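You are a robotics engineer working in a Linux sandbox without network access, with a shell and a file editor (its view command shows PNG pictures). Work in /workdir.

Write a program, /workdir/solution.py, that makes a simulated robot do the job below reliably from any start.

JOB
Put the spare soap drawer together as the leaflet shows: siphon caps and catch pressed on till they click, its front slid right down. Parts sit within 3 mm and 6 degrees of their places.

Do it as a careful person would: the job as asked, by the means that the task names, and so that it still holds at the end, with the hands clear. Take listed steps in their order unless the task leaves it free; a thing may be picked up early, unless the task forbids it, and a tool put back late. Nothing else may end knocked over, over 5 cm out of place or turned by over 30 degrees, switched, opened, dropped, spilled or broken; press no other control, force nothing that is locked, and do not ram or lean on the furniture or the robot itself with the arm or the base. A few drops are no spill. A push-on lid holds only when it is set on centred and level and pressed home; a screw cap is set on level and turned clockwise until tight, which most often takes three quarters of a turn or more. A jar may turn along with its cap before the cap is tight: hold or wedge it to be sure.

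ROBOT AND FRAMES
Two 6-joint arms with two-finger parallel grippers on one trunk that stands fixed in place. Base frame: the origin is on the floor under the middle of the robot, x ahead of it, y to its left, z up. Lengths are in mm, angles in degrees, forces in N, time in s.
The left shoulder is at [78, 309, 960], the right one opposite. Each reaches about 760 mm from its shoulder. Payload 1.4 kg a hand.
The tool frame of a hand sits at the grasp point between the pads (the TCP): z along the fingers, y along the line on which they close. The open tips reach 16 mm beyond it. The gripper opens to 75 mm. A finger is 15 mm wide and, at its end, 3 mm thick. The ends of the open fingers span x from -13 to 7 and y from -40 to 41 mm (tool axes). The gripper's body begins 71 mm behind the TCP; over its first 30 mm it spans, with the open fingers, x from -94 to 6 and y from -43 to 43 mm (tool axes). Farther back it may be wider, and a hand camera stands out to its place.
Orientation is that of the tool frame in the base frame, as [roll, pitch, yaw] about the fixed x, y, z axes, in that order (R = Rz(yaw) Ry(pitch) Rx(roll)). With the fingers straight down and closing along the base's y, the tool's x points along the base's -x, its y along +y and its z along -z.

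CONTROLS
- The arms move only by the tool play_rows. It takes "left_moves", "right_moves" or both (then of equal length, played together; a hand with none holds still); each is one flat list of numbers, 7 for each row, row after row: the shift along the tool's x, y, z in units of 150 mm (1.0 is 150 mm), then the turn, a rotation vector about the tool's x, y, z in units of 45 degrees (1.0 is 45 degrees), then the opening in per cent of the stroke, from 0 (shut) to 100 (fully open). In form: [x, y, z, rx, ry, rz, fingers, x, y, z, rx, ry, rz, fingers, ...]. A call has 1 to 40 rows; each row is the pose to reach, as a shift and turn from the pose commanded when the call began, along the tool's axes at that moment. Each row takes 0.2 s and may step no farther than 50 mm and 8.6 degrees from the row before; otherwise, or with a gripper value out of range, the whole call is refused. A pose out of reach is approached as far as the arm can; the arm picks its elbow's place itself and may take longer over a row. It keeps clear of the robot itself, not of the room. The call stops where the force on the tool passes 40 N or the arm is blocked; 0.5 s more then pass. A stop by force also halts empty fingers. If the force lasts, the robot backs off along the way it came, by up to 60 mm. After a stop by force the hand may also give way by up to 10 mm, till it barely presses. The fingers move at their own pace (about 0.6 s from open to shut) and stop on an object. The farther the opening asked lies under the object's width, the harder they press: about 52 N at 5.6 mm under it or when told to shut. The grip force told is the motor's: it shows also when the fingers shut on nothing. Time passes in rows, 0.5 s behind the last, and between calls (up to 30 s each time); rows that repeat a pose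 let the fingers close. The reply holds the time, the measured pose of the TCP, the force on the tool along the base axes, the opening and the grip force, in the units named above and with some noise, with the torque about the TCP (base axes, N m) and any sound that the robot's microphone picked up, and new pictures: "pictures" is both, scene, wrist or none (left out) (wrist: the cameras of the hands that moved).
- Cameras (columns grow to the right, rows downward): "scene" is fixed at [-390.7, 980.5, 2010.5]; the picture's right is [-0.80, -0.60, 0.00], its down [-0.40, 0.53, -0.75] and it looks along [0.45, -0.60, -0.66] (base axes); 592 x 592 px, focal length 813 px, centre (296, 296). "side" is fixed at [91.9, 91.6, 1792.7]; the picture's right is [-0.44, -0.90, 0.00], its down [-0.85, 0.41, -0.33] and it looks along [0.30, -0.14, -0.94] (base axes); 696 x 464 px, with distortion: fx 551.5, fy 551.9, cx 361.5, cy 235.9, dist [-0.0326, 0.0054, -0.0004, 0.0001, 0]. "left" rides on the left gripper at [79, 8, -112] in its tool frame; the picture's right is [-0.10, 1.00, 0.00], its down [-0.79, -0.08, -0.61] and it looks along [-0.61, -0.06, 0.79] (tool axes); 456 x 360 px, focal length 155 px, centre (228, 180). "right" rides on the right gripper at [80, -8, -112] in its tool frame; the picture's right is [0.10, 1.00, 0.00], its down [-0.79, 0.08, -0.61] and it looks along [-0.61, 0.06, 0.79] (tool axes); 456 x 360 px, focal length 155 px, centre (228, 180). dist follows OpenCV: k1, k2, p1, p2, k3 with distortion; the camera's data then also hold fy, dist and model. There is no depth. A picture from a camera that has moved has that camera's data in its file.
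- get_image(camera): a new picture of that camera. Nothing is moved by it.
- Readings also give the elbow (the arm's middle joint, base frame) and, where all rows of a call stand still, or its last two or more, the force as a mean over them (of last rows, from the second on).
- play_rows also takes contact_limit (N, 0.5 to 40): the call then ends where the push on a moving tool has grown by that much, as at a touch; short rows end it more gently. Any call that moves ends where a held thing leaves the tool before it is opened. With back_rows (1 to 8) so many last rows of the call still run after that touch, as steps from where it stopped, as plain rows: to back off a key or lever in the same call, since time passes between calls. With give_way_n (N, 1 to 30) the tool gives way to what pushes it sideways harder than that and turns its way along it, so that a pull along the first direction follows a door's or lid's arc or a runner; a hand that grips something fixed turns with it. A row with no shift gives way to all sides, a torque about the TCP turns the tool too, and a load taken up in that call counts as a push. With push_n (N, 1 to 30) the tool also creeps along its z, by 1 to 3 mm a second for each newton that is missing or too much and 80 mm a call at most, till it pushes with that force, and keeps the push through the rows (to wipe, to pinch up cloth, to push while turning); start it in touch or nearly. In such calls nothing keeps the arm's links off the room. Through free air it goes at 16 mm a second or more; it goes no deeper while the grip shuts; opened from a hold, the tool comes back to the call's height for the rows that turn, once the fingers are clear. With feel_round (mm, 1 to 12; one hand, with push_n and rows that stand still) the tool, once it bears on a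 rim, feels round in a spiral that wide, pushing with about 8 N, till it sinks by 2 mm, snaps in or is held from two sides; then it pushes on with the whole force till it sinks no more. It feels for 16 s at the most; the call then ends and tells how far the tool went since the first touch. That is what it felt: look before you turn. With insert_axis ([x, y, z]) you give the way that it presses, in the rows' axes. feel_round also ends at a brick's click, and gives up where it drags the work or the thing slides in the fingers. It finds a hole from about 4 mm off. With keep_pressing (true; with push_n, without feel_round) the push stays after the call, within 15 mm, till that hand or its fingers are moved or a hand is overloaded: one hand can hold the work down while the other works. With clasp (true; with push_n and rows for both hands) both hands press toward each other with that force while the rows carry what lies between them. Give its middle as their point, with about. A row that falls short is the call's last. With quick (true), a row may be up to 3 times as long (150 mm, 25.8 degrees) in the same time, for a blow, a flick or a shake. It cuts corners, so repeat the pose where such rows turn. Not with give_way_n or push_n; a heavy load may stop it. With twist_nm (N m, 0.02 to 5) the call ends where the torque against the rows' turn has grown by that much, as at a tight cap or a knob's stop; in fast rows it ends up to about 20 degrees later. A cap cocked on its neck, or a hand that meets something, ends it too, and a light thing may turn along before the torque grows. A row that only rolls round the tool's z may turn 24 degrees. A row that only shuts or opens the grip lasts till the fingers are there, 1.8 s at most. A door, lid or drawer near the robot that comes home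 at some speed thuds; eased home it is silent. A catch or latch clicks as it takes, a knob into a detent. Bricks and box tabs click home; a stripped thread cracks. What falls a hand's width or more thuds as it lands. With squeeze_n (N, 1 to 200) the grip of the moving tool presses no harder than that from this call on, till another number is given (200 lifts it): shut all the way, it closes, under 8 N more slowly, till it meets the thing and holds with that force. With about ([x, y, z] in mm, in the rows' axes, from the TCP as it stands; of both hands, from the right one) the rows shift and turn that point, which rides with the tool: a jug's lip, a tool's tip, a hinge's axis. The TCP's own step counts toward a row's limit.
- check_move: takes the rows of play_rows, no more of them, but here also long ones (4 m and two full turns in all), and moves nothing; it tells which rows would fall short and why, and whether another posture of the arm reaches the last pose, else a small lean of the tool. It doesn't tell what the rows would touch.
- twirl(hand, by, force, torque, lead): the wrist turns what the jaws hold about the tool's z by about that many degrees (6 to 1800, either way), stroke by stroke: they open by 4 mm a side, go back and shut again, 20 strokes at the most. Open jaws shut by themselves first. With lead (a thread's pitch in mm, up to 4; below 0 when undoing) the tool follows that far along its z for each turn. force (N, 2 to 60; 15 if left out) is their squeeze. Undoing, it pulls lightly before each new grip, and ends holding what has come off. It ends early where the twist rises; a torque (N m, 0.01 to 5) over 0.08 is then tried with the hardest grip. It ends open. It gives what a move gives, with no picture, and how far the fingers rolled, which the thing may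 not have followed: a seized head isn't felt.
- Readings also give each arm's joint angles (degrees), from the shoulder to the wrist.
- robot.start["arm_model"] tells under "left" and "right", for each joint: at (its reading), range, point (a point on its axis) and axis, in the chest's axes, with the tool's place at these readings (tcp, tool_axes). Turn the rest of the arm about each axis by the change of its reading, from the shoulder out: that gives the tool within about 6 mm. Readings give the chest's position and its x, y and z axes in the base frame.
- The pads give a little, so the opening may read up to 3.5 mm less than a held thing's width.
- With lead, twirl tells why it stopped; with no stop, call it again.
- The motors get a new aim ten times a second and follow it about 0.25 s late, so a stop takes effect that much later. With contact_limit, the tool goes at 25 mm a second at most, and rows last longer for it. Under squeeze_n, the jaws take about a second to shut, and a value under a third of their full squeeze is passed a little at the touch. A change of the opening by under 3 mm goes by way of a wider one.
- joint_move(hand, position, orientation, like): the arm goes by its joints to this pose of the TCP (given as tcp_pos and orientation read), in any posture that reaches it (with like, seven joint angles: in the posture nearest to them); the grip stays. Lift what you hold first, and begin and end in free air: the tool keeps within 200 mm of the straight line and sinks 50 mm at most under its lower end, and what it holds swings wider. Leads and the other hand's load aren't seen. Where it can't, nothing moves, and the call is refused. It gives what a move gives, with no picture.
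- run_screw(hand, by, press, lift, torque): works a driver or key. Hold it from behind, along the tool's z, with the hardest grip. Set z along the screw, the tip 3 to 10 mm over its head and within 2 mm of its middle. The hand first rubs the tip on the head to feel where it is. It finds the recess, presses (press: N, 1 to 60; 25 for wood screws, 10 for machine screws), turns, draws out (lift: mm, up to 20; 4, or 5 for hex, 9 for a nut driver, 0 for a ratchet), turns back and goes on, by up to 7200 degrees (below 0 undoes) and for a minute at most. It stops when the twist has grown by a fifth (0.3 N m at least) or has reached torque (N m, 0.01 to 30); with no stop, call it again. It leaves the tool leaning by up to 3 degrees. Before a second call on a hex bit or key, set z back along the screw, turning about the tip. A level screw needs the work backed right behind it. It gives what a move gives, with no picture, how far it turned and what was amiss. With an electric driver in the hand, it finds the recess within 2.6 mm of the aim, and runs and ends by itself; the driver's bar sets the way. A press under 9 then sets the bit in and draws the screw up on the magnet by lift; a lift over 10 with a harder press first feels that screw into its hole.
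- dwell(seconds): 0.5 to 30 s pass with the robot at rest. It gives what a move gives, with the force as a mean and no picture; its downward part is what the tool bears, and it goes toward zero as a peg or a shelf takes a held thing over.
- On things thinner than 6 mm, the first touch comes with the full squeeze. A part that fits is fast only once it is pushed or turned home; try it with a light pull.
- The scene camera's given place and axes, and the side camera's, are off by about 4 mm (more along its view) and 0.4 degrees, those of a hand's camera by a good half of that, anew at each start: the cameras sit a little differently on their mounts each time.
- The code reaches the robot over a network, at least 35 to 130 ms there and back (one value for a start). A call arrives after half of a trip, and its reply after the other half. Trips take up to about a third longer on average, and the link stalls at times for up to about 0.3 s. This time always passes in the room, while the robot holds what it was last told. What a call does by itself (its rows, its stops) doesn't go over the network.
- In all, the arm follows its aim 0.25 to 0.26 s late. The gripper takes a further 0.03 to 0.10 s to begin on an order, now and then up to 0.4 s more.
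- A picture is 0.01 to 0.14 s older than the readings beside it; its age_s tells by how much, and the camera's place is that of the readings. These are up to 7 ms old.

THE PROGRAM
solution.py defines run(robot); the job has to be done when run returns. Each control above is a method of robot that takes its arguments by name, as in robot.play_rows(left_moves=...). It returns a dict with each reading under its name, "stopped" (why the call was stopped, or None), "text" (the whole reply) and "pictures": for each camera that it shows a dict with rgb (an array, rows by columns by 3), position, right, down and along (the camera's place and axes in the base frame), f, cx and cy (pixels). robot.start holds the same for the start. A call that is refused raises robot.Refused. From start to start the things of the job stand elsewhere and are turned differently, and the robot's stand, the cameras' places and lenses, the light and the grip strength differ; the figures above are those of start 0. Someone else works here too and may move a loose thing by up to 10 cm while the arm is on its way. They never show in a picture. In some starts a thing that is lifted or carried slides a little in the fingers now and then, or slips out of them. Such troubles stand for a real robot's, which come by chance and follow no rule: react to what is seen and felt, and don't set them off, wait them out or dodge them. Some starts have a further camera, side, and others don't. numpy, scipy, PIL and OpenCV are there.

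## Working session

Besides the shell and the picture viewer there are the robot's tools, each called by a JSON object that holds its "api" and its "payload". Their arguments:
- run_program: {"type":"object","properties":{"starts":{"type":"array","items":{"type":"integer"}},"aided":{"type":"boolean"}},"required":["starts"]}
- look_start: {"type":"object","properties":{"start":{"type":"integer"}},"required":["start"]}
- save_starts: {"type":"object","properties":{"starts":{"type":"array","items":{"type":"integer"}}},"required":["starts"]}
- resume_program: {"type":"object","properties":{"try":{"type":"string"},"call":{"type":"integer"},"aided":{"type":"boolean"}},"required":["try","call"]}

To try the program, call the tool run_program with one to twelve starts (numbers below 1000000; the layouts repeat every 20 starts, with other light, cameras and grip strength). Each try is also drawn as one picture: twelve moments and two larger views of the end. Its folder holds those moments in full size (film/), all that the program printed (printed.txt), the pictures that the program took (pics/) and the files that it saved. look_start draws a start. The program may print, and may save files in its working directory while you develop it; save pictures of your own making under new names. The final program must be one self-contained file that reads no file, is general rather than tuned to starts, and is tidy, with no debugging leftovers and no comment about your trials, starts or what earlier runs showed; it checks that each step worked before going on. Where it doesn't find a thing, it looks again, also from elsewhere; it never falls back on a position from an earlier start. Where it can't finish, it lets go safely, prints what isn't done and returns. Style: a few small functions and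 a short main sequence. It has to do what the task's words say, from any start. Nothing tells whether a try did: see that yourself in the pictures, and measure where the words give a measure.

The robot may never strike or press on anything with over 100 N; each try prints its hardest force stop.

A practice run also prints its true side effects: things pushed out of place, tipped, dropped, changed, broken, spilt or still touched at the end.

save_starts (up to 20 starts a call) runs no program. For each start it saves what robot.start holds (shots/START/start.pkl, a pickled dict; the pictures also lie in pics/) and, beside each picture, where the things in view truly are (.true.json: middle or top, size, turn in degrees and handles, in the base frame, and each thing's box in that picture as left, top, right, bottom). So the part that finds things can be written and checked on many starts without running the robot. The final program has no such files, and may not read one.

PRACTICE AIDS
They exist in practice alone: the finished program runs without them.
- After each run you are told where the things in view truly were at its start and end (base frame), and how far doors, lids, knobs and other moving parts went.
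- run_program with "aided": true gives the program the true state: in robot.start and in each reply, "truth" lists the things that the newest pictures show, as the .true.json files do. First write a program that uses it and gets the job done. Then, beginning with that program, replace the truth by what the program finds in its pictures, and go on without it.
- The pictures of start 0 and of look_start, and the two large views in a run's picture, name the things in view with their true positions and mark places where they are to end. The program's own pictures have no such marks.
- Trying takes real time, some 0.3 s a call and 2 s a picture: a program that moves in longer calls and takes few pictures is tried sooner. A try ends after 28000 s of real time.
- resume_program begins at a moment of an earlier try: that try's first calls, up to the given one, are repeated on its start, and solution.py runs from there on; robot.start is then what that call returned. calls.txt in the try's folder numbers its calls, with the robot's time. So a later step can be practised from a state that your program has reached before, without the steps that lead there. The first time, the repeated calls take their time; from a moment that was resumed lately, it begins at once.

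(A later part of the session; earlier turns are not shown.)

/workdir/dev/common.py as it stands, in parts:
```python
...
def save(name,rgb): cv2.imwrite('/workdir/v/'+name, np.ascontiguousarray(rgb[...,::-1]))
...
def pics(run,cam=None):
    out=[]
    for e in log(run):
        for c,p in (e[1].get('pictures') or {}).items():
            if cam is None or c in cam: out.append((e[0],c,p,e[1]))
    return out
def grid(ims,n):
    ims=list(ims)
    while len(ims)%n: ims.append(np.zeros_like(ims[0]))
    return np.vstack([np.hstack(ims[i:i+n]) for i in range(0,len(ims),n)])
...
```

```bash
cd /workdir; ls; ls dev runs shots | head -100; cat dev/common.py; cat dev/vis.py
```

```text
dev
pics
runs
shots
solution.py
start0
v
dev:
ba.py
ba1.pkl
base0.py
common.py
e1.py
e2.py
e3.py
kin.py
model.py
t1.py
t2.py
t3.py
t4.py
t5.py
t6.py
vis.py

runs:
002_start1
003_start1
004_start12
005_start8

shots:
0
1
10
11
12
13
14
15
16
17
18
19
2
3
4
5
6
7
8
9
import os; os.environ["OPENBLAS_NUM_THREADS"]="1"; os.environ["OMP_NUM_THREADS"]="1"
import pickle, json, glob, numpy as np, cv2
def load(s): return pickle.load(open(f'/workdir/shots/{s}/start.pkl','rb'))
def truth(s):
    T={}
    for f in glob.glob(f'/workdir/shots/{s}/pics/*.true.json'):
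        for t in json.load(open(f))['things']: T[t['name']]=t
    return T
def save(name,rgb): cv2.imwrite('/workdir/v/'+name, np.ascontiguousarray(rgb[...,::-1]))
def proj(p,X):
    X=np.atleast_2d(np.array(X,float))-p['position']
    x=X@p['right'];y=X@p['down'];z=X@p['along']
    x=x/z;y=y/z
    if 'dist' in p:
        k1,k2,p1,p2,k3=p['dist'];r=x*x+y*y;k=1+k1*r+k2*r*r+k3*r**3
        x,y=x*k+2*p1*x*y+p2*(r+2*x*x),y*k+p1*(r+2*y*y)+2*p2*x*y
    return np.c_[p['f']*x+p['cx'],p.get('fy',p['f'])*y+p['cy']]
def log(run):
    f=glob.glob(f'/workdir/runs/{run:03d}_*/log.pkl')[0]
    return pickle.load(open(f,'rb'))
def pics(run,cam=None):
    out=[]
    for e in log(run):
        for c,p in (e[1].get('pictures') or {}).items():
            if cam is None or c in cam: out.append((e[0],c,p,e[1]))
    return out
def grid(ims,n):
    ims=list(ims)
    while len(ims)%n: ims.append(np.zeros_like(ims[0]))
    return np.vstack([np.hstack(ims[i:i+n]) for i in range(0,len(ims),n)])
def up(im,k): return cv2.resize(im,None,fx=k,fy=k,interpolation=cv2.INTER_CUBIC)
BOARD={0:(485,-80),6:(435,20),7:(385,70)}
def board(s):
    T=truth(s%20);f=T['liquid flap']['centre'];return np.array([f[0]-50,f[1]-200,730.])
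def rectify(p,O,U,V,ur,vr,k):
    u=np.arange(ur[0],ur[1],1/k);v=np.arange(vr[0],vr[1],1/k)
    uu,vv=np.meshgrid(u,v)
    X=np.array(O)+uu.reshape(-1,1)*np.array(U)+vv.reshape(-1,1)*np.array(V)
    q=proj(p,X).reshape(len(v),len(u),2).astype(np.float32)
    return cv2.remap(p['rgb'],q[...,0]-.5,q[...,1]-.5,cv2.INTER_CUBIC)
def ticks(im,ur,vr,k,step=10):
    im=im.copy()
    for u in range(int(np.ceil(ur[0]/step))*step,int(ur[1]),step):
        x=int((u-ur[0])*k);cv2.line(im,(x,0),(x,8),(255,0,0),1)
        if u%(2*step)==0: cv2.putText(im,str(u),(x-10,20),0,.35,(255,255,0),1)
        for v in range(int(np.ceil(vr[0]/step))*step,int(vr[1]),step): cv2.circle(im,(x,int((v-vr[0])*k)),1,(255,0,0),-1)
    for v in range(int(np.ceil(vr[0]/step))*step,int(vr[1]),step):
        y=int((v-vr[0])*k);cv2.putText(im,str(v),(2,y+4),0,.35,(255,255,0),1)
    return im
import cv2
import numpy as np
from scipy.spatial import ConvexHull
from scipy.spatial.transform import Rotation

inv, norm = np.linalg.inv, np.linalg.norm
WOOD, WHITE, SLATE, BLACK = (190, 155, 105), (170, 170, 170), (80, 80, 80), (40, 40, 40)
GREEN, BLUE, ORANGE, GREY, SILVER = (55, 140, 70), (55, 115, 185), (215, 110, 45), (80, 80, 80), (150, 160, 170)


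def pose(position=(0, 0, 0), turn=(0, 0, 0)):
    """4 x 4 pose from a position and a rotation vector in degrees."""
    T = np.eye(4)
    T[:3, :3] = Rotation.from_rotvec(turn, degrees=True).as_matrix()
    T[:3, 3] = position
    return T


def turn_of(T):
    return Rotation.from_matrix(T[:3, :3]).as_rotvec(degrees=True)


def apply(T, points):
    return np.asarray(points, float) @ T[:3, :3].T + T[:3, 3]


def nudged(T, step):
    """T shifted by step[:3] and turned about its own origin by step[3:], in outer axes."""
    return pose(T[:3, 3] + step[:3], step[3:]) @ pose(turn=turn_of(T))


def change(T0, T1):
    """The step that nudges T0 into T1."""
    return np.r_[T1[:3, 3] - T0[:3, 3], turn_of(T1 @ inv(T0))]


class Solid:
    """Convex piece of a model. The sides of a round one count as one face."""

    def __init__(self, corners, colour, rounded=False, lit=0):
        self.corners = np.array(corners, float)
        hull = ConvexHull(self.corners)
        self.planes, face = np.unique(hull.equations.round(4) + 0.0, axis=0, return_inverse=True)
        self.faces = np.array([hash(self.corners.tobytes() if rounded and abs(p[2]) < 0.9 else p.tobytes())
                               for p in self.planes])
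        self.colours = np.array(colour) + lit * (self.planes[:, 2:3] > 0.9)
        self.edges = np.array([[*np.delete(hull.simplices[i], k), face[i], face[j]]
                               for i, others in enumerate(hull.neighbors)
                               for k, j in enumerate(others) if face[i] < face[j]])


def box(xs, ys, zs, colour, lit=0):
    return Solid([(x, y, z) for x in xs for y in ys for z in zs], colour, lit=lit)


def rod(x, y, radius, zs, colour, sides=16):
    angles = np.arange(sides) * 2 * np.pi / sides
    return Solid([(x + radius * np.cos(a), y + radius * np.sin(a), z) for a in angles for z in zs], colour, True)


class View:
    """One picture, with its camera's pose T."""

    def __init__(self, picture, T):
        self.rgb, self.T = picture["rgb"], T
        self.f = np.array([picture["f"], picture.get("fy", picture["f"])])
        self.centre = np.array([picture["cx"], picture["cy"]])
        self.size = np.array(self.rgb.shape[1::-1])
        self.dist = np.array(picture.get("dist", [0, 0]))[:2]
        smooth = cv2.GaussianBlur(self.rgb.astype(np.float32), (0, 0), 0.6)
        self.slopes = [cv2.Scharr(smooth, -1, *d, scale=1 / 32) for d in ((1, 0), (0, 1))]
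        sharp, soft = (np.hypot(*[cv2.GaussianBlur(s[..., 1], (0, 0), k) for s in self.slopes]) for k in (0.1, 1))
        crest = (soft > 8) & (soft >= cv2.dilate(soft, np.ones((3, 3))))
        self.blur = np.clip(np.percentile(sharp[crest] / soft[crest], 30) ** 2 - 1, 0.3, 1.6) ** -0.5

    def project(self, points):
        local = apply(inv(self.T), points)
        return local[..., :2] / np.maximum(local[..., 2:], 1) * self.f + self.centre

    def sample(self, image, pixels):
        r2 = (((pixels - self.centre) / self.f) ** 2).sum(-1, keepdims=True)
        pixels = self.centre + (pixels - self.centre) * (1 + r2 * (self.dist[0] + r2 * self.dist[1])) - 0.5
        return cv2.remap(image, pixels.astype(np.float32), None, cv2.INTER_CUBIC)

    def cast(self, scene, pixels):
        """Face label, inverse depth and index in the scene of what each pixel shows."""
        rays = np.c_[(pixels - self.centre) / self.f, np.ones(len(pixels))]
        u, v = pixels.T.copy()
        label, near, colour = np.zeros(len(rays), int), np.zeros(len(rays)), np.tile(WOOD, (len(rays), 1))
        for index, (solids, T) in enumerate(scene):
            eye = inv(T) @ self.T
            for solid in solids:
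                outline = self.project(apply(T, solid.corners))
                (u0, v0), (u1, v1) = outline.min(0), outline.max(0)
                inside = np.flatnonzero((u > u0) & (u < u1) & (v > v0) & (v < v1))
                planes = solid.planes @ eye
                front = planes[:, 3] > 0
                if len(inside) and front.any():
                    depth = -(planes[:, :3] / (planes[:, 3:] + 1e-9)) @ rays[inside].T
                    entry = depth[front].min(0)
                    hit = entry > np.maximum(depth[~front].max(0), near[inside])
                    face, inside = np.flatnonzero(front)[depth[front][:, hit].argmin(0)], inside[hit]
                    label[inside], near[inside], colour[inside] = solid.faces[face] ^ index, entry[hit], solid.colours[face]
        return label, near, colour

    def edge_points(self, scene, index, spacing=4.0, source=None):
        """Points on the visible edges of one body, with their normals in the picture."""
        solids, T = scene[index]
        ends = []
        for k, solid in enumerate(solids):
            a, b, left, right = solid.edges.T
            front = solid.planes @ inv(T) @ self.T[:, 3] > 0
            shown = (front[left] != front[right]) | (front[left] & (solid.faces[left] != solid.faces[right]))
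            ends.append(np.stack([solid.corners[a[shown]], solid.corners[b[shown]]], 1))
            if source is not None: source.append(np.c_[np.full(shown.sum(), k), a[shown], b[shown]])
        ends = apply(T, np.concatenate(ends))
        spans = np.diff(self.project(ends), axis=1)[:, 0]
        counts = np.clip(np.ceil(norm(spans, axis=1) / spacing), 1, 150).astype(int)
        edge = np.repeat(np.arange(len(ends)), counts)
        along = (np.concatenate([np.arange(n) for n in counts]) + 0.5) / counts[edge]
        points = ends[edge, 0] + along[:, None] * (ends[edge, 1] - ends[edge, 0])
        pixels, depth = self.project(points), apply(inv(self.T), points)[:, 2]
        normals = self.project(points + 1e-3 * (ends[edge, 1] - ends[edge, 0])) - pixels
        normals = normals[:, ::-1] * [1, -1] / (norm(normals, axis=1, keepdims=True) + 1e-12)
        keep = np.flatnonzero((depth > 20) & ((pixels > 5) & (pixels < self.size - 5)).all(1))
        sides = [self.cast(scene, pixels[keep] + s * normals[keep]) for s in (-0.05, 0.05)]
        keep = keep[(sides[0][0] != sides[1][0]) & (np.maximum(sides[0][1], sides[1][1]) * (depth[keep] - 1.0) < 1)]
        if source is not None: source[:] = [np.concatenate(source)[edge[keep]], along[keep]]
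        return points[keep], normals[keep]

    def edge_scores(self, scene, points, normals, shifts):
        """How well the picture, shifted along each normal, shows the run of faces expected there."""
        pixels = self.project(points)
        across = np.arange(-3.375, 3.4, 0.25)
        label, _, colour = self.cast(scene, (pixels[:, None] + across[:, None] * normals[:, None]).reshape(-1, 2))
        steps = np.diff(label.reshape(len(points), -1)) != 0
        places = np.where(steps, across[1:] - 0.125, np.inf)
        nearest = np.arange(len(points))[:, None], np.abs(places).argsort(1)[:, :3]
        places, contrast = places[nearest], np.diff(colour.reshape(len(points), -1, 3), axis=1)[nearest]
        contrast = contrast - 0.8 * contrast.mean(2, keepdims=True)
        used = np.isfinite(places)
        places = np.where(used, places, 0)
        where = pixels[:, None, None] + (places[..., None] + shifts)[..., None] * normals[:, None, None]
        slope = sum(self.sample(s, where.reshape(len(points), -1, 2)) * normals[:, k, None, None]
                    for k, s in enumerate(self.slopes))
        slope = slope.reshape(len(points), 3, -1, 3)
        agrees = used[..., None] & ((slope * contrast[:, :, None]).sum(3) >= 0)
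        slope = (slope * agrees[..., None]).reshape(len(points), 3, -1)
        overlap = np.exp(-0.5 * ((places[:, None] - places[..., None]) / self.blur) ** 2)
        overlap = overlap * used[:, None] * used[..., None] + 0.05 * np.eye(3)
        energy = (slope * (inv(overlap) @ slope)).reshape(len(points), 3, len(shifts), 3).sum((1, 3))
        return np.sqrt(energy / 3), 1 / used.sum(1).clip(1)

    def jacobian(self, points, normals, origin):
        """Pixels that each edge moves along its normal for each mm and degree of a nudge about origin."""
        local = apply(inv(self.T), points)
        pull = np.c_[normals * self.f, -(normals * self.f * local[:, :2]).sum(1) / local[:, 2]] / local[:, 2:]
        pull = pull @ self.T[:3, :3].T
        return np.c_[pull, np.radians(np.cross(points - origin, pull))]


def best_peaks(scores, shifts, expected, width):
    """Place and strength of the likeliest peak in each row of scores."""
    middle = scores[:, 1:-1]
    peak = (middle >= scores[:, :-2]) & (middle > scores[:, 2:])
    merit = peak * middle / (middle + 8) * np.exp(-0.5 * ((shifts[1:-1] - expected[:, None]) / width) ** 2)
    row, k = np.arange(len(scores)), merit.argmax(1) + 1
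    before, top, after = scores[row, k - 1], scores[row, k], scores[row, k + 1]
    fraction = np.clip(0.5 * (before - after) / np.minimum(before - 2 * top + after, -1e-6), -0.5, 0.5)
    return shifts[k] + fraction * (shifts[1] - shifts[0]), top * (merit.max(1) > 0)


def solve(J, scores, share, shifts, prior, pull):
    """Robust step that brings edges onto peaks; prior is an information matrix centred on pull."""
    step, reach = np.zeros(J.shape[1]), shifts[-1]
    for width in np.geomspace(max(reach / 1.5, 0.8), 0.7, 10):
        found, strength = best_peaks(scores, shifts, J @ step, width)
        miss = found - J @ step
        weight = share * strength ** 2 / (strength ** 2 + 9) / (1 + (miss / (0.6 * width)) ** 2) ** 2
        information = (J.T * weight) @ J / (0.9 * width) ** 2
        step = np.linalg.solve(information + prior, J.T @ (weight * found) / (0.9 * width) ** 2 + prior @ pull)
    matched = (np.abs(found - J @ step) < 0.6) & (strength > 1.5)
    return step, information, matched, weight, found


def fit_camera(view, scene, spread, reaches=(5, 2, 2)):
    """Moves the camera till the edges of the scene's first body lie on the picture's. Gives the share that do."""
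    start, prior = view.T, np.diag(np.array(spread, float) ** -2)
    for reach in reaches:
        shifts = np.arange(-reach, reach + 0.1, 0.5)
        points, normals = view.edge_points(scene, 0)
        if len(points) < 10:
            return 0.0
        scores, share = view.edge_scores(scene, points, normals, shifts)
        J = -view.jacobian(points, normals, view.T[:3, 3])
        step, information, matched, _, _ = solve(J, scores, share, shifts, prior, change(view.T, start))
        view.T = nudged(view.T, step)
    view.information = information
    return matched.mean()
```

```bash
cd /workdir; cat dev/model.py; cat dev/kin.py; cat dev/base0.py; cat dev/ba.py
```

```text
from vis import *
P0=dict(w=64.6,t=2.5,h=56,y0=-118.6,y1=139.6,dx=11,cy=10,fl=4,fw=74,fy0=-122.7,fy1=-120,fh=56.5,fz=1,bz=1,bw=110,bl=320,br=15,bt=8,
 px=37,pg=60,pb=-25,pr=4.85,ph=41,dr=10.9,dh=7,dz0=4,qx=37,qy=124,qr=9.1,qh=55.5,sr=3.3,sh=64.5,s1=-20,s2=100,sg=2,st=2.5,sz=49,mx=-26.3,my=-70,ml=11.4,mw=2.1,mg=4.6,mz=4.1,
 dt=2.5,dz=56,cz=56,sm=4,sm2=5.5,sz2=54,sx1=-57,sx2=4.5,pi=2.4,lw=3,lz=50,lz0=46,
 cr=9.33,ch=37.5,cs=5.43,ct=69,rr=15,rh=12.5,kr=9,kh=18,kl=31.5,kw=7.6,kz=13,kt=17.5,fpw=34.2,fph=54.6,ftw=16,fth=74,fpt=1.5,hg=1.9,ht=8.1,hh=18,hw=29.7,
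 ol=62,ow=24.5,ot=3,ofl=18,ofw=3,ofh=28,ofx=0,oh1=-32,oh2=48,ohy=12,ohr=7.5,ohr2=7.5,
 gw=81.3,gh=78,g0=-11.5,g1=2.6,g2=11.2,gi=67.7,go=81,gt=68,gb=65,g3=11, rx=-50,ry1=188,ry2=208,rl=28,rw=2.2,rz=4)
def G(p): return type('o',(),p)
def slab(hx,hy,r,zs,c):
    a=np.radians(np.linspace(0,90,5))
    return Solid([(sx*(hx-r+r*np.cos(t)),sy*(hy-r+r*np.sin(t)),z) for sx in(-1,1) for sy in(-1,1) for t in a for z in zs],c,True)
def drawer(p):
    g=G(p);w,t,h=g.w,g.t,g.h;z=(g.bz,h);Y=(g.y0,g.y1);W=WHITE
    S=[box(*a,W,30) for a in (((-w,-w+t),Y,z),((w-t,w),Y,z),((-w,w),(g.y0,g.y0+t),z),((-w,w),(g.y1-t,g.y1),z),
       ((g.dx-g.dt/2,g.dx+g.dt/2),Y,(g.bz,g.dz)),((g.dx,w),(g.cy-g.dt/2,g.cy+g.dt/2),(g.bz,g.cz)),((-g.fw,g.fw),(g.fy0,g.fy1),(g.fz,g.fh)))]
    S+=[box((-w,w),Y,(g.bz,g.fl),W),slab(g.bw,g.bl,g.br,(-g.bt,0),SLATE)]
    for y,c in ((g.pg,GREEN),(g.pb,BLUE)): S+=[rod(g.px,y,g.pr,(g.bz+1,g.ph),W),rod(g.px,y,g.dr,(g.bz+1,g.dh),c),rod(g.px,y,g.pi,(g.ph-1,g.ph+.05),BLACK)]
    S+=[rod(g.qx,g.qy,g.qr,(g.bz+1,g.qh),W),rod(g.qx,g.qy,g.sr,(g.qh-1,g.sh),W)]
    for y in (g.s1,g.s2):
        for s in(-1,1):
            for xs in ((-w+t-1,g.sx1),(g.sx2,g.dx)): S+=[box(xs,(y+s*g.sg,y+s*(g.sg+g.st)),(g.bz+1,g.sz),W),Solid([(x,y+s*a,b) for x in xs for a,b in((g.sg,g.sz),(g.sg+g.st,g.sz),(g.sm,g.sz2),(g.sm2,g.sz2))],W,lit=30)]
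    for s in(-1,1): S.append(box((g.mx-g.ml,g.mx+g.ml),(g.my+s*g.mg-g.mw,g.my+s*g.mg+g.mw),(g.bz+1,g.fl+.1),SLATE))
    return S
def cap(p,c): g=G(p);return [rod(0,0,g.cr,(0,g.ch),c),rod(0,0,g.cs,(g.ch-1,g.ct),c)]
def catch(p): g=G(p);return [rod(0,0,g.kr,(0,g.kh),ORANGE),box((0,g.kl),(-g.kw,g.kw),(g.kz,g.kt),ORANGE)]
def plate(p,c): g=G(p);return [box((-g.fpt,g.fpt),(-g.fpw,g.fpw),(0,g.fph),c),box((-g.fpt,g.fpt),(-g.ftw,g.ftw),(g.fph-1,g.fth),c)]
def cover(p):
    g=G(p);return [box((-g.ol,g.ol),(-g.ow,g.ow),(0,g.ot),BLUE),box((g.ofx-g.ofl,g.ofx+g.ofl),(-g.ofw,g.ofw),(1,g.ofh),BLUE),rod(g.oh1,0,g.ohr,(1,g.ot+.05),SLATE),rod(g.oh2,g.ohy,g.ohr2,(1,g.ot+.05),SLATE),rod(g.oh2,-g.ohy,g.ohr2,(1,g.ot+.05),SLATE)]
def front(p):
    g=G(p);S=[box((-g.g1,-g.g0),(-g.gw,g.gw),(0,g.gh),SILVER),box((-g.g3,0),(-g.go,g.go),(g.gb,g.gt),SILVER)]
    for s in(-1,1): S.append(box((-g.g2,0),(s*g.gi,s*g.go),(0,g.gt),SILVER))
    return S
def fixtures(p):
    g=G(p);S=[rod(x,-200,g.rr,(-1,g.rh),SLATE) for x in(5,70)]
    for y in(200,275):
        for s in(-1,1): S.append(box((50-g.hw,50+g.hw),(y+s*g.hg,y+s*(g.hg+g.ht)),(-1,g.hh),SLATE))
    for y in (g.ry1,g.ry2): S.append(box((g.rx-g.rl,g.rx+g.rl),(y-g.rw,y+g.rw),(-1,g.rz),SLATE))
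    return S
PARTS={'green siphon cap':(lambda p:cap(p,GREEN),(0,0,34.5)),'blue siphon cap':(lambda p:cap(p,BLUE),(0,0,34.5)),'release catch':(catch,(11.5,0,9)),'liquid flap':(lambda p:plate(p,GREY),(0,0,37)),'lint comb':(lambda p:plate(p,BLACK),(0,0,37)),'softener cover':(cover,(0,0,14)),'drawer front':(front,(0,0,39))}
def truepose(t,O):
    T=pose(np.array(t['centre'])-O,(0,0,t['yaw']))@pose(-np.array(PARTS[t['name']][1]))
    if t['tilt']==0: T[2,3]=t['foot_top_z'][0]-730
    return T
def cam(p,origin):
    T=np.eye(4);T[:3,:3]=Rotation.from_matrix(np.c_[p['right'],p['down'],p['along']]).as_matrix();T[:3,3]=p['position']-origin
    return T
def draw(v,scene,idx=None,k=3,col=(255,0,0),crop=None,flip=False,spacing=2):
    im=cv2.resize(v.rgb,None,fx=k,fy=k,interpolation=cv2.INTER_CUBIC)
    for i in (range(len(scene)) if idx is None else idx):
        P,n=v.edge_points(scene,i,spacing)
        q=v.project(P);r2=(((q-v.centre)/v.f)**2).sum(-1,keepdims=True)
        q=v.centre+(q-v.centre)*(1+r2*(v.dist[0]+r2*v.dist[1]))
        for x,y in q*k: im[int(y):int(y)+1+(k>3),int(x):int(x)+1+(k>3)]=col
    if crop: im=im[crop[1]*k:crop[3]*k,crop[0]*k:crop[2]*k]
    return np.ascontiguousarray(im[::-1,::-1]) if flip else im
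def tcp(r,h):
    T=np.eye(4);T[:3,:3]=Rotation.from_euler('xyz',r[h+'_orientation'],degrees=True).as_matrix();T[:3,3]=r[h+'_tcp_pos'];return T
def gripper(w):
    S=[box((-94,6),(-45,45),(-110,-69),BLACK),box((-80,-10),(-35,35),(-250,-100),BLACK)]
    for s in(-1,1):
        S.append(Solid([(x,s*(w/2+y),z) for x,y,z in [(-13,-1,17),(7,-1,17),(7,4,17),(-13,4,17),(7,-1,-72),(7,28,-72),(-94,-1,-72),(-94,28,-72)]],BLACK))
    return S
from vis import *
def axes(model,angles,chest):
    T=np.eye(4);out=[]
    for a,a0,pt,ax in zip(angles,model['at'],model['point'],model['axis']):
        if not any(ax): continue
        pt,ax=np.array(pt),np.array(ax)
        out.append((apply(T,pt)+chest,T[:3,:3]@ax))
        T=T@pose(pt,ax*(a-a0))@pose(-pt)
    H=np.eye(4);H[:3,:3]=np.array(model['tool_axes']).T;H[:3,3]=model['tcp']
    return out,pose(chest)@T@H
import numpy as np, cv2, pickle, time
from scipy.spatial.transform import Rotation as Rot
LOG=[]
def pose(p,rpy=None,R=None):
    T=np.eye(4);T[:3,3]=p
    T[:3,:3]=Rot.from_euler('xyz',rpy,degrees=True).as_matrix() if R is None else R
    return T
def down(p,yaw=0,pitch=0,roll=0):
    R=Rot.from_euler('z',yaw,degrees=True).as_matrix()@np.diag([-1.,1,-1])@Rot.from_euler('yx',[pitch,roll],degrees=True).as_matrix()
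    return pose(p,R=R)
class Bot:
    def __init__(s,robot):
        s.r=robot;s.last=robot.start;s.grip={'left':100,'right':100};LOG.append(('start',robot.start))
    def tcp(s,h): return pose(s.last[h+'_tcp_pos'],s.last[h+'_orientation'])
    def call(s,name,tag='',**k):
        r=getattr(s.r,name)(**k)
        LOG.append((tag or name,r,k))
        if 'left_tcp_pos' in r: s.last=r
        return r
    def goto(s,h,T,grip=None,step=30,turn=7,hold=0,tag='',**k):
        if grip is not None: s.grip[h]=grip
        D=np.linalg.inv(s.tcp(h))@T
        rv=Rot.from_matrix(D[:3,:3]).as_rotvec(degrees=True)
        n=int(max(1,np.ceil(np.linalg.norm(D[:3,3])/step),np.ceil(np.linalg.norm(rv)/turn)))
        rows=[]
        for i in list(range(1,n+1))+[n]*hold:
            rows+=list(D[:3,3]*i/n/150)+list(rv*i/n/45)+[s.grip[h]]
        r=s.call('play_rows',tag,**{h+'_moves':[float(x) for x in rows]},**k)
        E=np.linalg.inv(T)@s.tcp(h)
        print(tag,h,'t',r['t'],'err',np.round(s.tcp(h)[:3,3]-T[:3,3],1),np.round(Rot.from_matrix(E[:3,:3]).as_rotvec(degrees=True),1),'F',r[h+'_contact_force'],'w',r[h+'_gripper_width'],r['stopped'])
        return r
def dump(): pickle.dump(LOG,open('log.pkl','wb'))
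from common import *
from model import *
import vis,sys,os,time
def lite(on):
    if on:
        Solid._i=Solid.__init__
        def f(s,c,*a,**k): s.corners=np.array(c,float)
        Solid.__init__=f
    else: Solid.__init__=Solid._i
def bodies(p):
    B={'drawer':drawer(p)+fixtures(p)}
    for n,(f,_) in PARTS.items(): B[n]=f(p)
    return B
def scene_of(v,B):
    sc=[(B['drawer'],np.eye(4))]+[(B[n],T) for n,T in v.poses.items()]
    if v.X is not None: sc.append((gripper(v.w),v.T@v.X))
    return sc
def make(run,s,fixed=False):
    out=[];O=board(s);poses={n:truepose(t,O) for n,t in truth(s%20).items() if n in PARTS and t['tilt']==0}
    items=[(c,p,None) for c,p in load(s)['pictures'].items() if c in('scene','side')] if fixed else [(c,p,r) for tag,c,p,r in pics(run,['left','right']) if tag!='start']
    for c,p,r in items:
        v=View(p,cam(p,O));v.T0=v.T;v.X=None;v.poses=poses;v.name=(run,s,c);v.r=r
        if r: T=tcp(r,c);T[:3,3]-=O;v.X=inv(v.T)@T;v.w=r[c+'_gripper_width']
        v.spread=[4]*3+[.4]*3 if fixed else [10]*3+[5]*3
        out.append(v)
    return out
def lock(V,B):
    for v in V:
        for re in((24,12,6,3,2) if v.X is not None else (10,5,2,2)): v.q=fit_camera(v,scene_of(v,B),v.spread,(re,))
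def bundle(V,p,free,reach,wfix=0.3,which=None):
    B=bodies(p);lite(1);dB={k:bodies({**p,k:p[k]+.01}) for k in free};lite(0)
    stack=lambda S:np.concatenate([s.corners for s in S])
    dC={n:np.stack([(stack(dB[k][n])-stack(B[n]))/.01 for k in free],-1) for n in B}
    off={n:np.cumsum([0]+[len(s.corners) for s in B[n]]) for n in B}
    shifts=np.arange(-reach,reach+.1,.5);data=[]
    for v in V:
        sc=scene_of(v,B);rows=[]
        for i,n in enumerate(['drawer']+list(v.poses)):
            if which and n not in which: continue
            src=[];P,N=v.edge_points(sc,i,3,src)
            if len(P)<3: continue
            (k,a,b),t=src[0].T,src[1][:,None,None]
            dP=sc[i][1][:3,:3]@(dC[n][off[n][k]+a]*(1-t)+dC[n][off[n][k]+b]*t)
            J=v.jacobian(P,N,v.T[:3,3]);S,sh=v.edge_scores(sc,P,N,shifts)
            rows.append((-J,np.einsum('ni,nik->nk',J[:,:3],dP),S,sh))
        data.append([np.concatenate(x) for x in zip(*rows)])
    dp=np.zeros(len(free));st=[np.zeros(6) for v in V]
    for width in np.geomspace(max(reach/1.5,.8),.6,8):
        H=np.eye(len(free))/3**2;g=np.zeros(len(free));keep=[];res=[]
        for v,(Jc,Jp,S,sh),s in zip(V,data,st):
            e=Jc@s+Jp@dp;f,stg=best_peaks(S,shifts,e,width);m=f-e
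            w=sh*stg**2/(stg**2+9)/(1+(m/(.6*width))**2)**2/(.9*width)**2*(1 if v.X is not None else wfix)
            pr=np.diag(np.array(v.spread,float)**-2)
            A=inv((Jc.T*w)@Jc+pr);C=(Jc.T*w)@Jp;a=Jc.T@(w*f)+pr@change(v.T,v.T0)
            H+=(Jp.T*w)@Jp-C.T@A@C;g+=Jp.T@(w*f)-C.T@A@a;keep.append((A,a,C));v.q=((abs(m)<.6)&(stg>1.5)).mean();res.append(m[stg>4])
        dp=np.linalg.solve(H,g);st=[A@(a-C@dp) for A,a,C in keep]
    for v,s in zip(V,st): v.T=nudged(v.T,s)
    sd=np.sqrt(np.diag(inv(H)))
    for k,d in zip(free,dp): p[k]+=d
    print('reach',reach,'mad',np.median(abs(np.concatenate(res))).round(3),'q',np.mean([v.q for v in V]).round(3))
    return dict(zip(free,sd))
def show(p,sd): print(' '.join(f'{k}={p[k]:.2f}({sd[k]:.2f})' for k in sd))
```

View /workdir/start0/pics/000_scene.png

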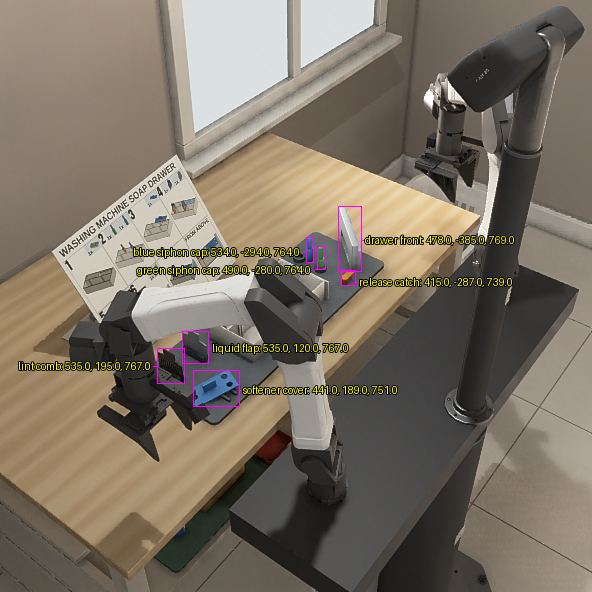

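```bash
cd /workdir; ls -lt v | head -60; cat dev/e2.py; cat dev/t6.py; cat runs/005_start8/printed.txt | tail -40; ls runs/005_start8; cat shots/0/pics/000_scene.true.json | head -150
```

```text
total 19816
-rw-r--r-- 1 agent agent 1622993 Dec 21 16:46 a.png
-rw-r--r-- 1 agent agent 2937278 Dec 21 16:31 b.png
-rw-r--r-- 1 agent agent 2223897 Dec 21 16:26 s8.png
-rw-r--r-- 1 agent agent 2573133 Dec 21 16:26 s5.png
-rw-r--r-- 1 agent agent 2086575 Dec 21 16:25 s0.png
-rw-r--r-- 1 agent agent 4289623 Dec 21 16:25 sides.png
-rw-r--r-- 1 agent agent 4539793 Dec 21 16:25 scenes.png
def run(robot):
    b=Bot(robot)
    B=np.array([385,-30,0.])
    try:
        b.goto('right',down([300,-420,960]),tag='park')
        for p,yaw,pitch in [((0,150,900),0,0),((60,200,840),0,0),((50,240,840),-45,0),((50,230,840),-85,0),((50,150,840),-85,0),((50,170,840),0,0),((50,170,840),45,0),((50,280,840),80,0),((-30,280,830),45,0),((-50,330,810),0,0),((-50,330,810),-60,0),((0,150,850),-60,0),((20,60,830),-85,0),((-20,0,830),-85,0),((20,-60,830),-85,0),((90,100,840),0,-25),((90,20,840),0,-25),((90,-60,840),0,-25)]:
            T=down(B+p,yaw,pitch)
            b.goto('left',T,tag='a')
            r=b.goto('left',T,tag='b',pictures='wrist',hold=1)
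        b.goto('left',down([300,420,960]),tag='park')
        for p,yaw,pitch in [((0,-200,900),0,0),((30,-220,850),0,0),((30,-220,850),-45,0),((0,-250,850),-88,0),((0,-220,850),45,0),((0,-260,850),85,0),((0,-330,850),85,0),((0,-330,850),40,0),((0,-290,850),0,0),((-60,-200,835),0,0),((50,-200,850),0,-25),((50,-260,850),0,-25),((30,-120,850),0,-25),((0,-120,840),0,0),((0,-100,840),80,0),((0,-20,840),80,0)]:
            T=down(B+p,yaw,pitch)
            b.goto('right',T,tag='a')
            r=b.goto('right',T,tag='b',pictures='wrist',hold=1)
        for g in (60,30,0):
            b.goto('right',T,grip=g,tag='g',pictures='wrist',hold=5)
    finally: dump()
from ba import *
import ba
np.set_printoptions(suppress=True,linewidth=200,precision=2)
F0=dict(tz=16,tx0=-2,tx1=4,ti=0,to=2,kz=0,kx0=-14,kx1=6,ki=0.3,ko=5,ko2=5,bx0=-70,bx1=6,bi=2.5,bi0=2.5,bo=17,bo2=21)
def fingers(p,w,mirror):
    g=G(p);S=[]
    for s in(-1,1):
        ko,bo=(g.ko,g.bo) if s*mirror>0 else (g.ko2,g.bo2)
        tip=[(g.tx0,g.ti,g.tz),(g.tx1,g.ti,g.tz),(g.tx1,g.to,g.tz),(g.tx0,g.to,g.tz)]
        knee=[(g.kx0,g.ki,g.kz),(g.kx1,g.ki,g.kz),(g.kx1,ko,g.kz),(g.kx0,g.ki+2,g.kz)]
        base=[(g.bx0,g.bi0,-52),(g.bx1,g.bi,-52),(g.bx1,bo,-52),(g.bx0,g.bi0+2,-52)]
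        for a in(tip+knee,knee+base): S.append(Solid([(x,s*(w/2+y),z) for x,y,z in a],BLACK,True))
    for x in S:
        if hasattr(x,'faces'): x.faces[:]=1
    return S
V=[]
items=[(load(s)['pictures'][h],load(s),h) for s in range(20) for h in('left','right')]+[(x[2],x[3],'right') for x in pics(4,['right'])[-3:]]
for p,r,h in items:
    v=View(p,inv(tcp(r,h))@cam(p,np.zeros(3)));v.T0=v.T;v.w=r[h+'_gripper_width'];v.m=1 if h=='right' else -1;v.spread=[2]*3+[.2]*3;V.append(v)
MASK=[box((-94,10),(-70,70),(-200,-48),BLACK)]
p=dict(F0);free=[k for k in p if k not in('tz',)]
stack=lambda S:np.concatenate([s.corners for s in S])
for reach in(5,4,3,3,2,2,2):
    shifts=np.arange(-reach,reach+.1,.5);data=[]
    for v in V:
        S=fingers(p,v.w,v.m);lite(1);dC=np.stack([(stack(fingers({**p,k:p[k]+.01},v.w,v.m))-stack(S))/.01 for k in free],-1);lite(0)
        off=np.cumsum([0]+[len(s.corners) for s in S]);sc=[(S,np.eye(4)),(MASK,np.eye(4))];src=[]
        P,N=v.edge_points(sc,0,3,src);(k,a,b),t=src[0].T,src[1][:,None,None]
        dP=dC[off[k]+a]*(1-t)+dC[off[k]+b]*t
        J=v.jacobian(P,N,v.T[:3,3]);Sc,sh=v.edge_scores(sc,P,N,shifts)
        data.append((-J,np.einsum('ni,nik->nk',J[:,:3],dP),Sc,sh))
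    dp=np.zeros(len(free));st=[np.zeros(6) for v in V]
    for width in np.geomspace(max(reach/1.5,.8),.6,8):
        H=np.eye(len(free))/1**2;g=np.zeros(len(free));keep=[];res=[]
        for v,(Jc,Jp,S,sh),s in zip(V,data,st):
            e=Jc@s+Jp@dp;f,stg=best_peaks(S,shifts,e,width);m=f-e
            w=sh*stg**2/(stg**2+9)/(1+(m/(.6*width))**2)**2/(.9*width)**2
            pr=np.diag(np.array(v.spread,float)**-2)
            A=inv((Jc.T*w)@Jc+pr);C=(Jc.T*w)@Jp;a=Jc.T@(w*f)+pr@change(v.T,v.T0)
            H+=(Jp.T*w)@Jp-C.T@A@C;g+=Jp.T@(w*f)-C.T@A@a;keep.append((A,a,C));v.q=((abs(m)<.6)&(stg>1.5)).mean();res.append(m[stg>4])
        dp=np.linalg.solve(H,g);st=[A@(a-C@dp) for A,a,C in keep]
    for v,s in zip(V,st): v.T=nudged(v.T,s)
    for k,d in zip(free,dp): p[k]+=d
    print(reach,np.median(abs(np.concatenate(res))),np.mean([v.q for v in V]))
print({k:round(float(x),2) for k,x in p.items()})
for m in(-1,1):
    W=[v for v in V[:40] if v.m==m]
    print(m,'true mean',np.mean([v.T[:3,3] for v in W],0),'sd',np.std([v.T[:3,3] for v in W],0),'vs given',np.mean([change(v.T0,v.T) for v in W],0),np.std([change(v.T0,v.T) for v in W],0))
print([round(float(v.q),2) for v in V]);print([v.T[:3,3] for v in V[-3:]+[V[25]]])
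ims=[]
for v in [V[11],V[18],V[-2],V[-1]]:
    v.rgb=(255*(v.rgb/255)**.6).astype(np.uint8)
    ims.append(draw(v,[(fingers(p,v.w,v.m),np.eye(4)),(MASK,np.eye(4))],k=4,crop=(108,140,348,260),flip=True,spacing=3))
save('a.png',grid(ims,2))
(0, 0, -2) {} t 43.6 moved [ 0.2  0.  -0.2] at [ -29.8 -158.6  745.2] [-0.  -0.1  0. ] F [-1.5, -0.8, 3.5] None
(0, 0, -2) {} t 44.8 moved [ 0.   0.3 -0.1] at [ -29.8 -158.3  745.1] [0. 0. 0.] F [-1.1, -0.9, 3.7] None
(0, 0, -2) {} t 45.9 moved [ 0.2 -0.5  0.1] at [ -29.6 -158.8  745.2] [0. 0. 0.] F [-1.4, -0.6, 5.5] None
(0, 0, -2) {} t 47.1 moved [ 0.   0.  -0.2] at [ -29.6 -158.8  745. ] [0. 0. 0.] F [-1.8, -0.1, 6.9] None
(0, 0, 15) {} t 48.0 moved [-4.3 -1.5  2.6] at [ -33.9 -160.3  747.6] [-0.4  1.2  0. ] F [0.3, 0.3, -0.3] None
(0, 0, 0) {'push_n': 8.0} t 50.8 moved [ 2.9  1.2 -3.1] at [ -31.  -159.1  744.5] [ 0.2 -0.7  0.1] F [-2.1, -1.3, 7.9] None
t: 50.8
left_tcp_pos: [299.8, 422.1, 960.3]
left_orientation: [179.5, 0.2, -179.8]
left_contact_force: [-1.2, 0.3, 0.6]
left_mean force: [-0.11, 0.15, -0.06]
left_wrist_torque: [-0.02, 0.01, -0.02]
left_gripper_width: 75.1
left_grasp_force: 0.1
left_joint angles: [-23.0, 7.8, 0.0, 100.7, 71.1, 90.4, -22.9]
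left_elbow: [111.4, 323.8, 1222.2]
right_tcp_pos: [354.0, -189.1, 744.5]
right_orientation: [-179.7, -0.5, 179.9]
right_contact_force: [-2.1, -1.3, 7.9]
right_mean force: [-1.75, -1.15, 6.19]
right_wrist_torque: [0.02, -0.05, -0.02]
right_gripper_width: 0.0
right_grasp_force: 37.9
right_joint angles: [18.2, 38.4, 0.0, 111.7, 30.4, 90.1, 18.3]
right_elbow: [235.1, -243.8, 1165.5]
right joints allow a turn about the tool's z of: [100.0, -140.0]
chest position: [-0.2, -0.0, 959.9]
chest axes: [[1.0, 0.0, 0.0001], [0.0, 1.0, 0.0], [-0.0001, 0.0, 1.0]]
(0, 0, 0) {} t 52.0 moved [0. 0. 0.] at [ -31.  -159.1  744.5] [0. 0. 0.] F [-2.3, -1.1, 8.5] None
(0, 0, 0) {'push_n': 20.0} t 54.8 moved [ 0.6 -0.2 -1.3] at [ -30.4 -159.3  743.2] [-0.2  0.7  0.1] F [-2.4, -1.9, 20.5] None
(0, 0, 0) {} t 55.9 moved [0. 0. 0.] at [ -30.4 -159.3  743.2] [0. 0. 0.] F [-2.7, -1.0, 20.9] None
(0, 0, 20) {} t 56.9 moved [-0.2  0.3  1.6] at [ -30.6 -159.   744.8] [0. 0. 0.] F [2.6, -0.7, 9.1] None
 right t 60.0 err [  2.5  -3.8 -14.7] [1.4 0.8 0.5] F [2.6, -0.5, 0.3] w 0.0 None
 right t 60.8 err [-8.  -0.6 -4.2] [-1.3 -0.4 -0.4] F [0.7, -1.1, -1.1] w 0.0 None
(0, 35, 0) {'contact_limit': 4.0} t 62.4 moved [ 3.9 12.1  5.3] at [ -34.1 -138.5  776.1] [ 0.31 -0.8   0.09] F [1.4, 0.5, -0.5] stopped in row 5 (right hand): the force on the tool changed by as much as was asked; the commanded pose now lies on the row's line, as far along as the tool got
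(0, 3, 0) {} t 63.6 moved [-1.   1.   0.2] at [ -35.1 -137.5  776.3] [-0.1  0.1  0. ] F [-1.6, -3.2, 0.5] None
(0, 3, 0) {} t 64.7 moved [0.1 2.2 1.9] at [ -35.  -135.3  778.2] [-0.1  0.1 -0.1] F [-0.8, -1.8, 0.0] None
(0, 3, 0) {} t 65.9 moved [-0.3  0.7  0.4] at [ -35.3 -134.6  778.6] [-0.4 -0.1 -0. ] F [-1.7, -2.7, 1.2] None
(0, -30, 0) {} t 66.9 moved [  0.5 -24.8  -4.3] at [ -34.8 -159.4  774.3] [-0.1  0.3  0.3] F [3.0, 2.3, -1.5] None
(0, 0, 100) {} t 68.2 moved [ -2.   -1.7 100.4] at [ -36.8 -161.1  874.7] [-0.   0.2  0. ] F [1.2, 0.0, -0.5] None
calls.txt
film
film.png
log.pkl
pics
printed.txt
solution.py
{"time_s": 0.0, "things": [{"name": "softener cover", "centre": [441.0, 189.0, 751.0], "size": [124.0, 49.0, 28.0], "yaw": -112.0, "tilt": 7, "foot_top_z": [728.0, 773.0], "box": [193, 370, 239, 406]}, {"name": "liquid flap", "centre": [535.0, 120.0, 767.0], "size": [3.0, 69.0, 74.0], "yaw": -90.0, "tilt": 0, "foot_top_z": [730.0, 804.0], "box": [182, 331, 208, 363]}, {"name": "lint comb", "centre": [535.0, 195.0, 767.0], "size": [3.0, 69.0, 74.0], "yaw": -90.0, "tilt": 0, "foot_top_z": [730.0, 804.0], "box": [157, 348, 184, 383]}, {"name": "drawer front", "centre": [478.0, -385.0, 769.0], "size": [24.0, 164.0, 78.0], "yaw": 46.0, "tilt": 0, "foot_top_z": [730.0, 808.0], "box": [338, 206, 361, 271]}, {"name": "blue siphon cap", "centre": [534.0, -294.0, 764.0], "size": [19.0, 19.0, 69.0], "yaw": 83.0, "tilt": 0, "foot_top_z": [730.0, 799.0], "box": [306, 237, 313, 262]}, {"name": "green siphon cap", "centre": [490.0, -280.0, 764.0], "size": [19.0, 19.0, 69.0], "yaw": -90.0, "tilt": 0, "foot_top_z": [730.0, 799.0], "box": [317, 246, 325, 269]}, {"name": "release catch", "centre": [415.0, -287.0, 739.0], "size": [41.0, 18.0, 18.0], "yaw": -90.0, "tilt": 0, "foot_top_z":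 [730.0, 748.0], "box": [341, 270, 355, 285]}]}
```

```bash
cd /workdir/dev; cat > t7.py <<'E'
from common import *
L=pics(4)
print([(i,x[0],x[1]) for i,x in enumerate(L)])
ims=[np.ascontiguousarray(x[2]['rgb'][::-1,::-1]) for x in L if x[1] in('left','right') and x[0]!='start']
save('a.png',grid(ims[:18],4))
save('b.png',grid(ims[18:],4))
E
python t7.py; ls ../runs/002_start1 ../runs/002_start1/*; ls ../pics
```

```text
[(0, 'start', 'scene'), (1, 'start', 'right'), (2, 'start', 'left'), (3, 'start', 'side'), (4, 'b', 'left'), (5, 'b', 'left'), (6, 'b', 'left'), (7, 'b', 'left'), (8, 'b', 'left'), (9, 'b', 'left'), (10, 'b', 'left'), (11, 'b', 'left'), (12, 'b', 'left'), (13, 'b', 'left'), (14, 'b', 'left'), (15, 'b', 'left'), (16, 'b', 'left'), (17, 'b', 'left'), (18, 'b', 'left'), (19, 'b', 'left'), (20, 'b', 'left'), (21, 'b', 'left'), (22, 'b', 'right'), (23, 'b', 'right'), (24, 'b', 'right'), (25, 'b', 'right'), (26, 'b', 'right'), (27, 'b', 'right'), (28, 'b', 'right'), (29, 'b', 'right'), (30, 'b', 'right'), (31, 'b', 'right'), (32, 'b', 'right'), (33, 'b', 'right'), (34, 'b', 'right'), (35, 'b', 'right'), (36, 'b', 'right'), (37, 'b', 'right'), (38, 'g', 'right'), (39, 'g', 'right'), (40, 'g', 'right')]
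../runs/002_start1:
pics

../runs/002_start1/pics:
000_left.json
000_left.png
000_right.json
000_right.png
000_scene.json
000_scene.png
000_side.json
000_side.png
```

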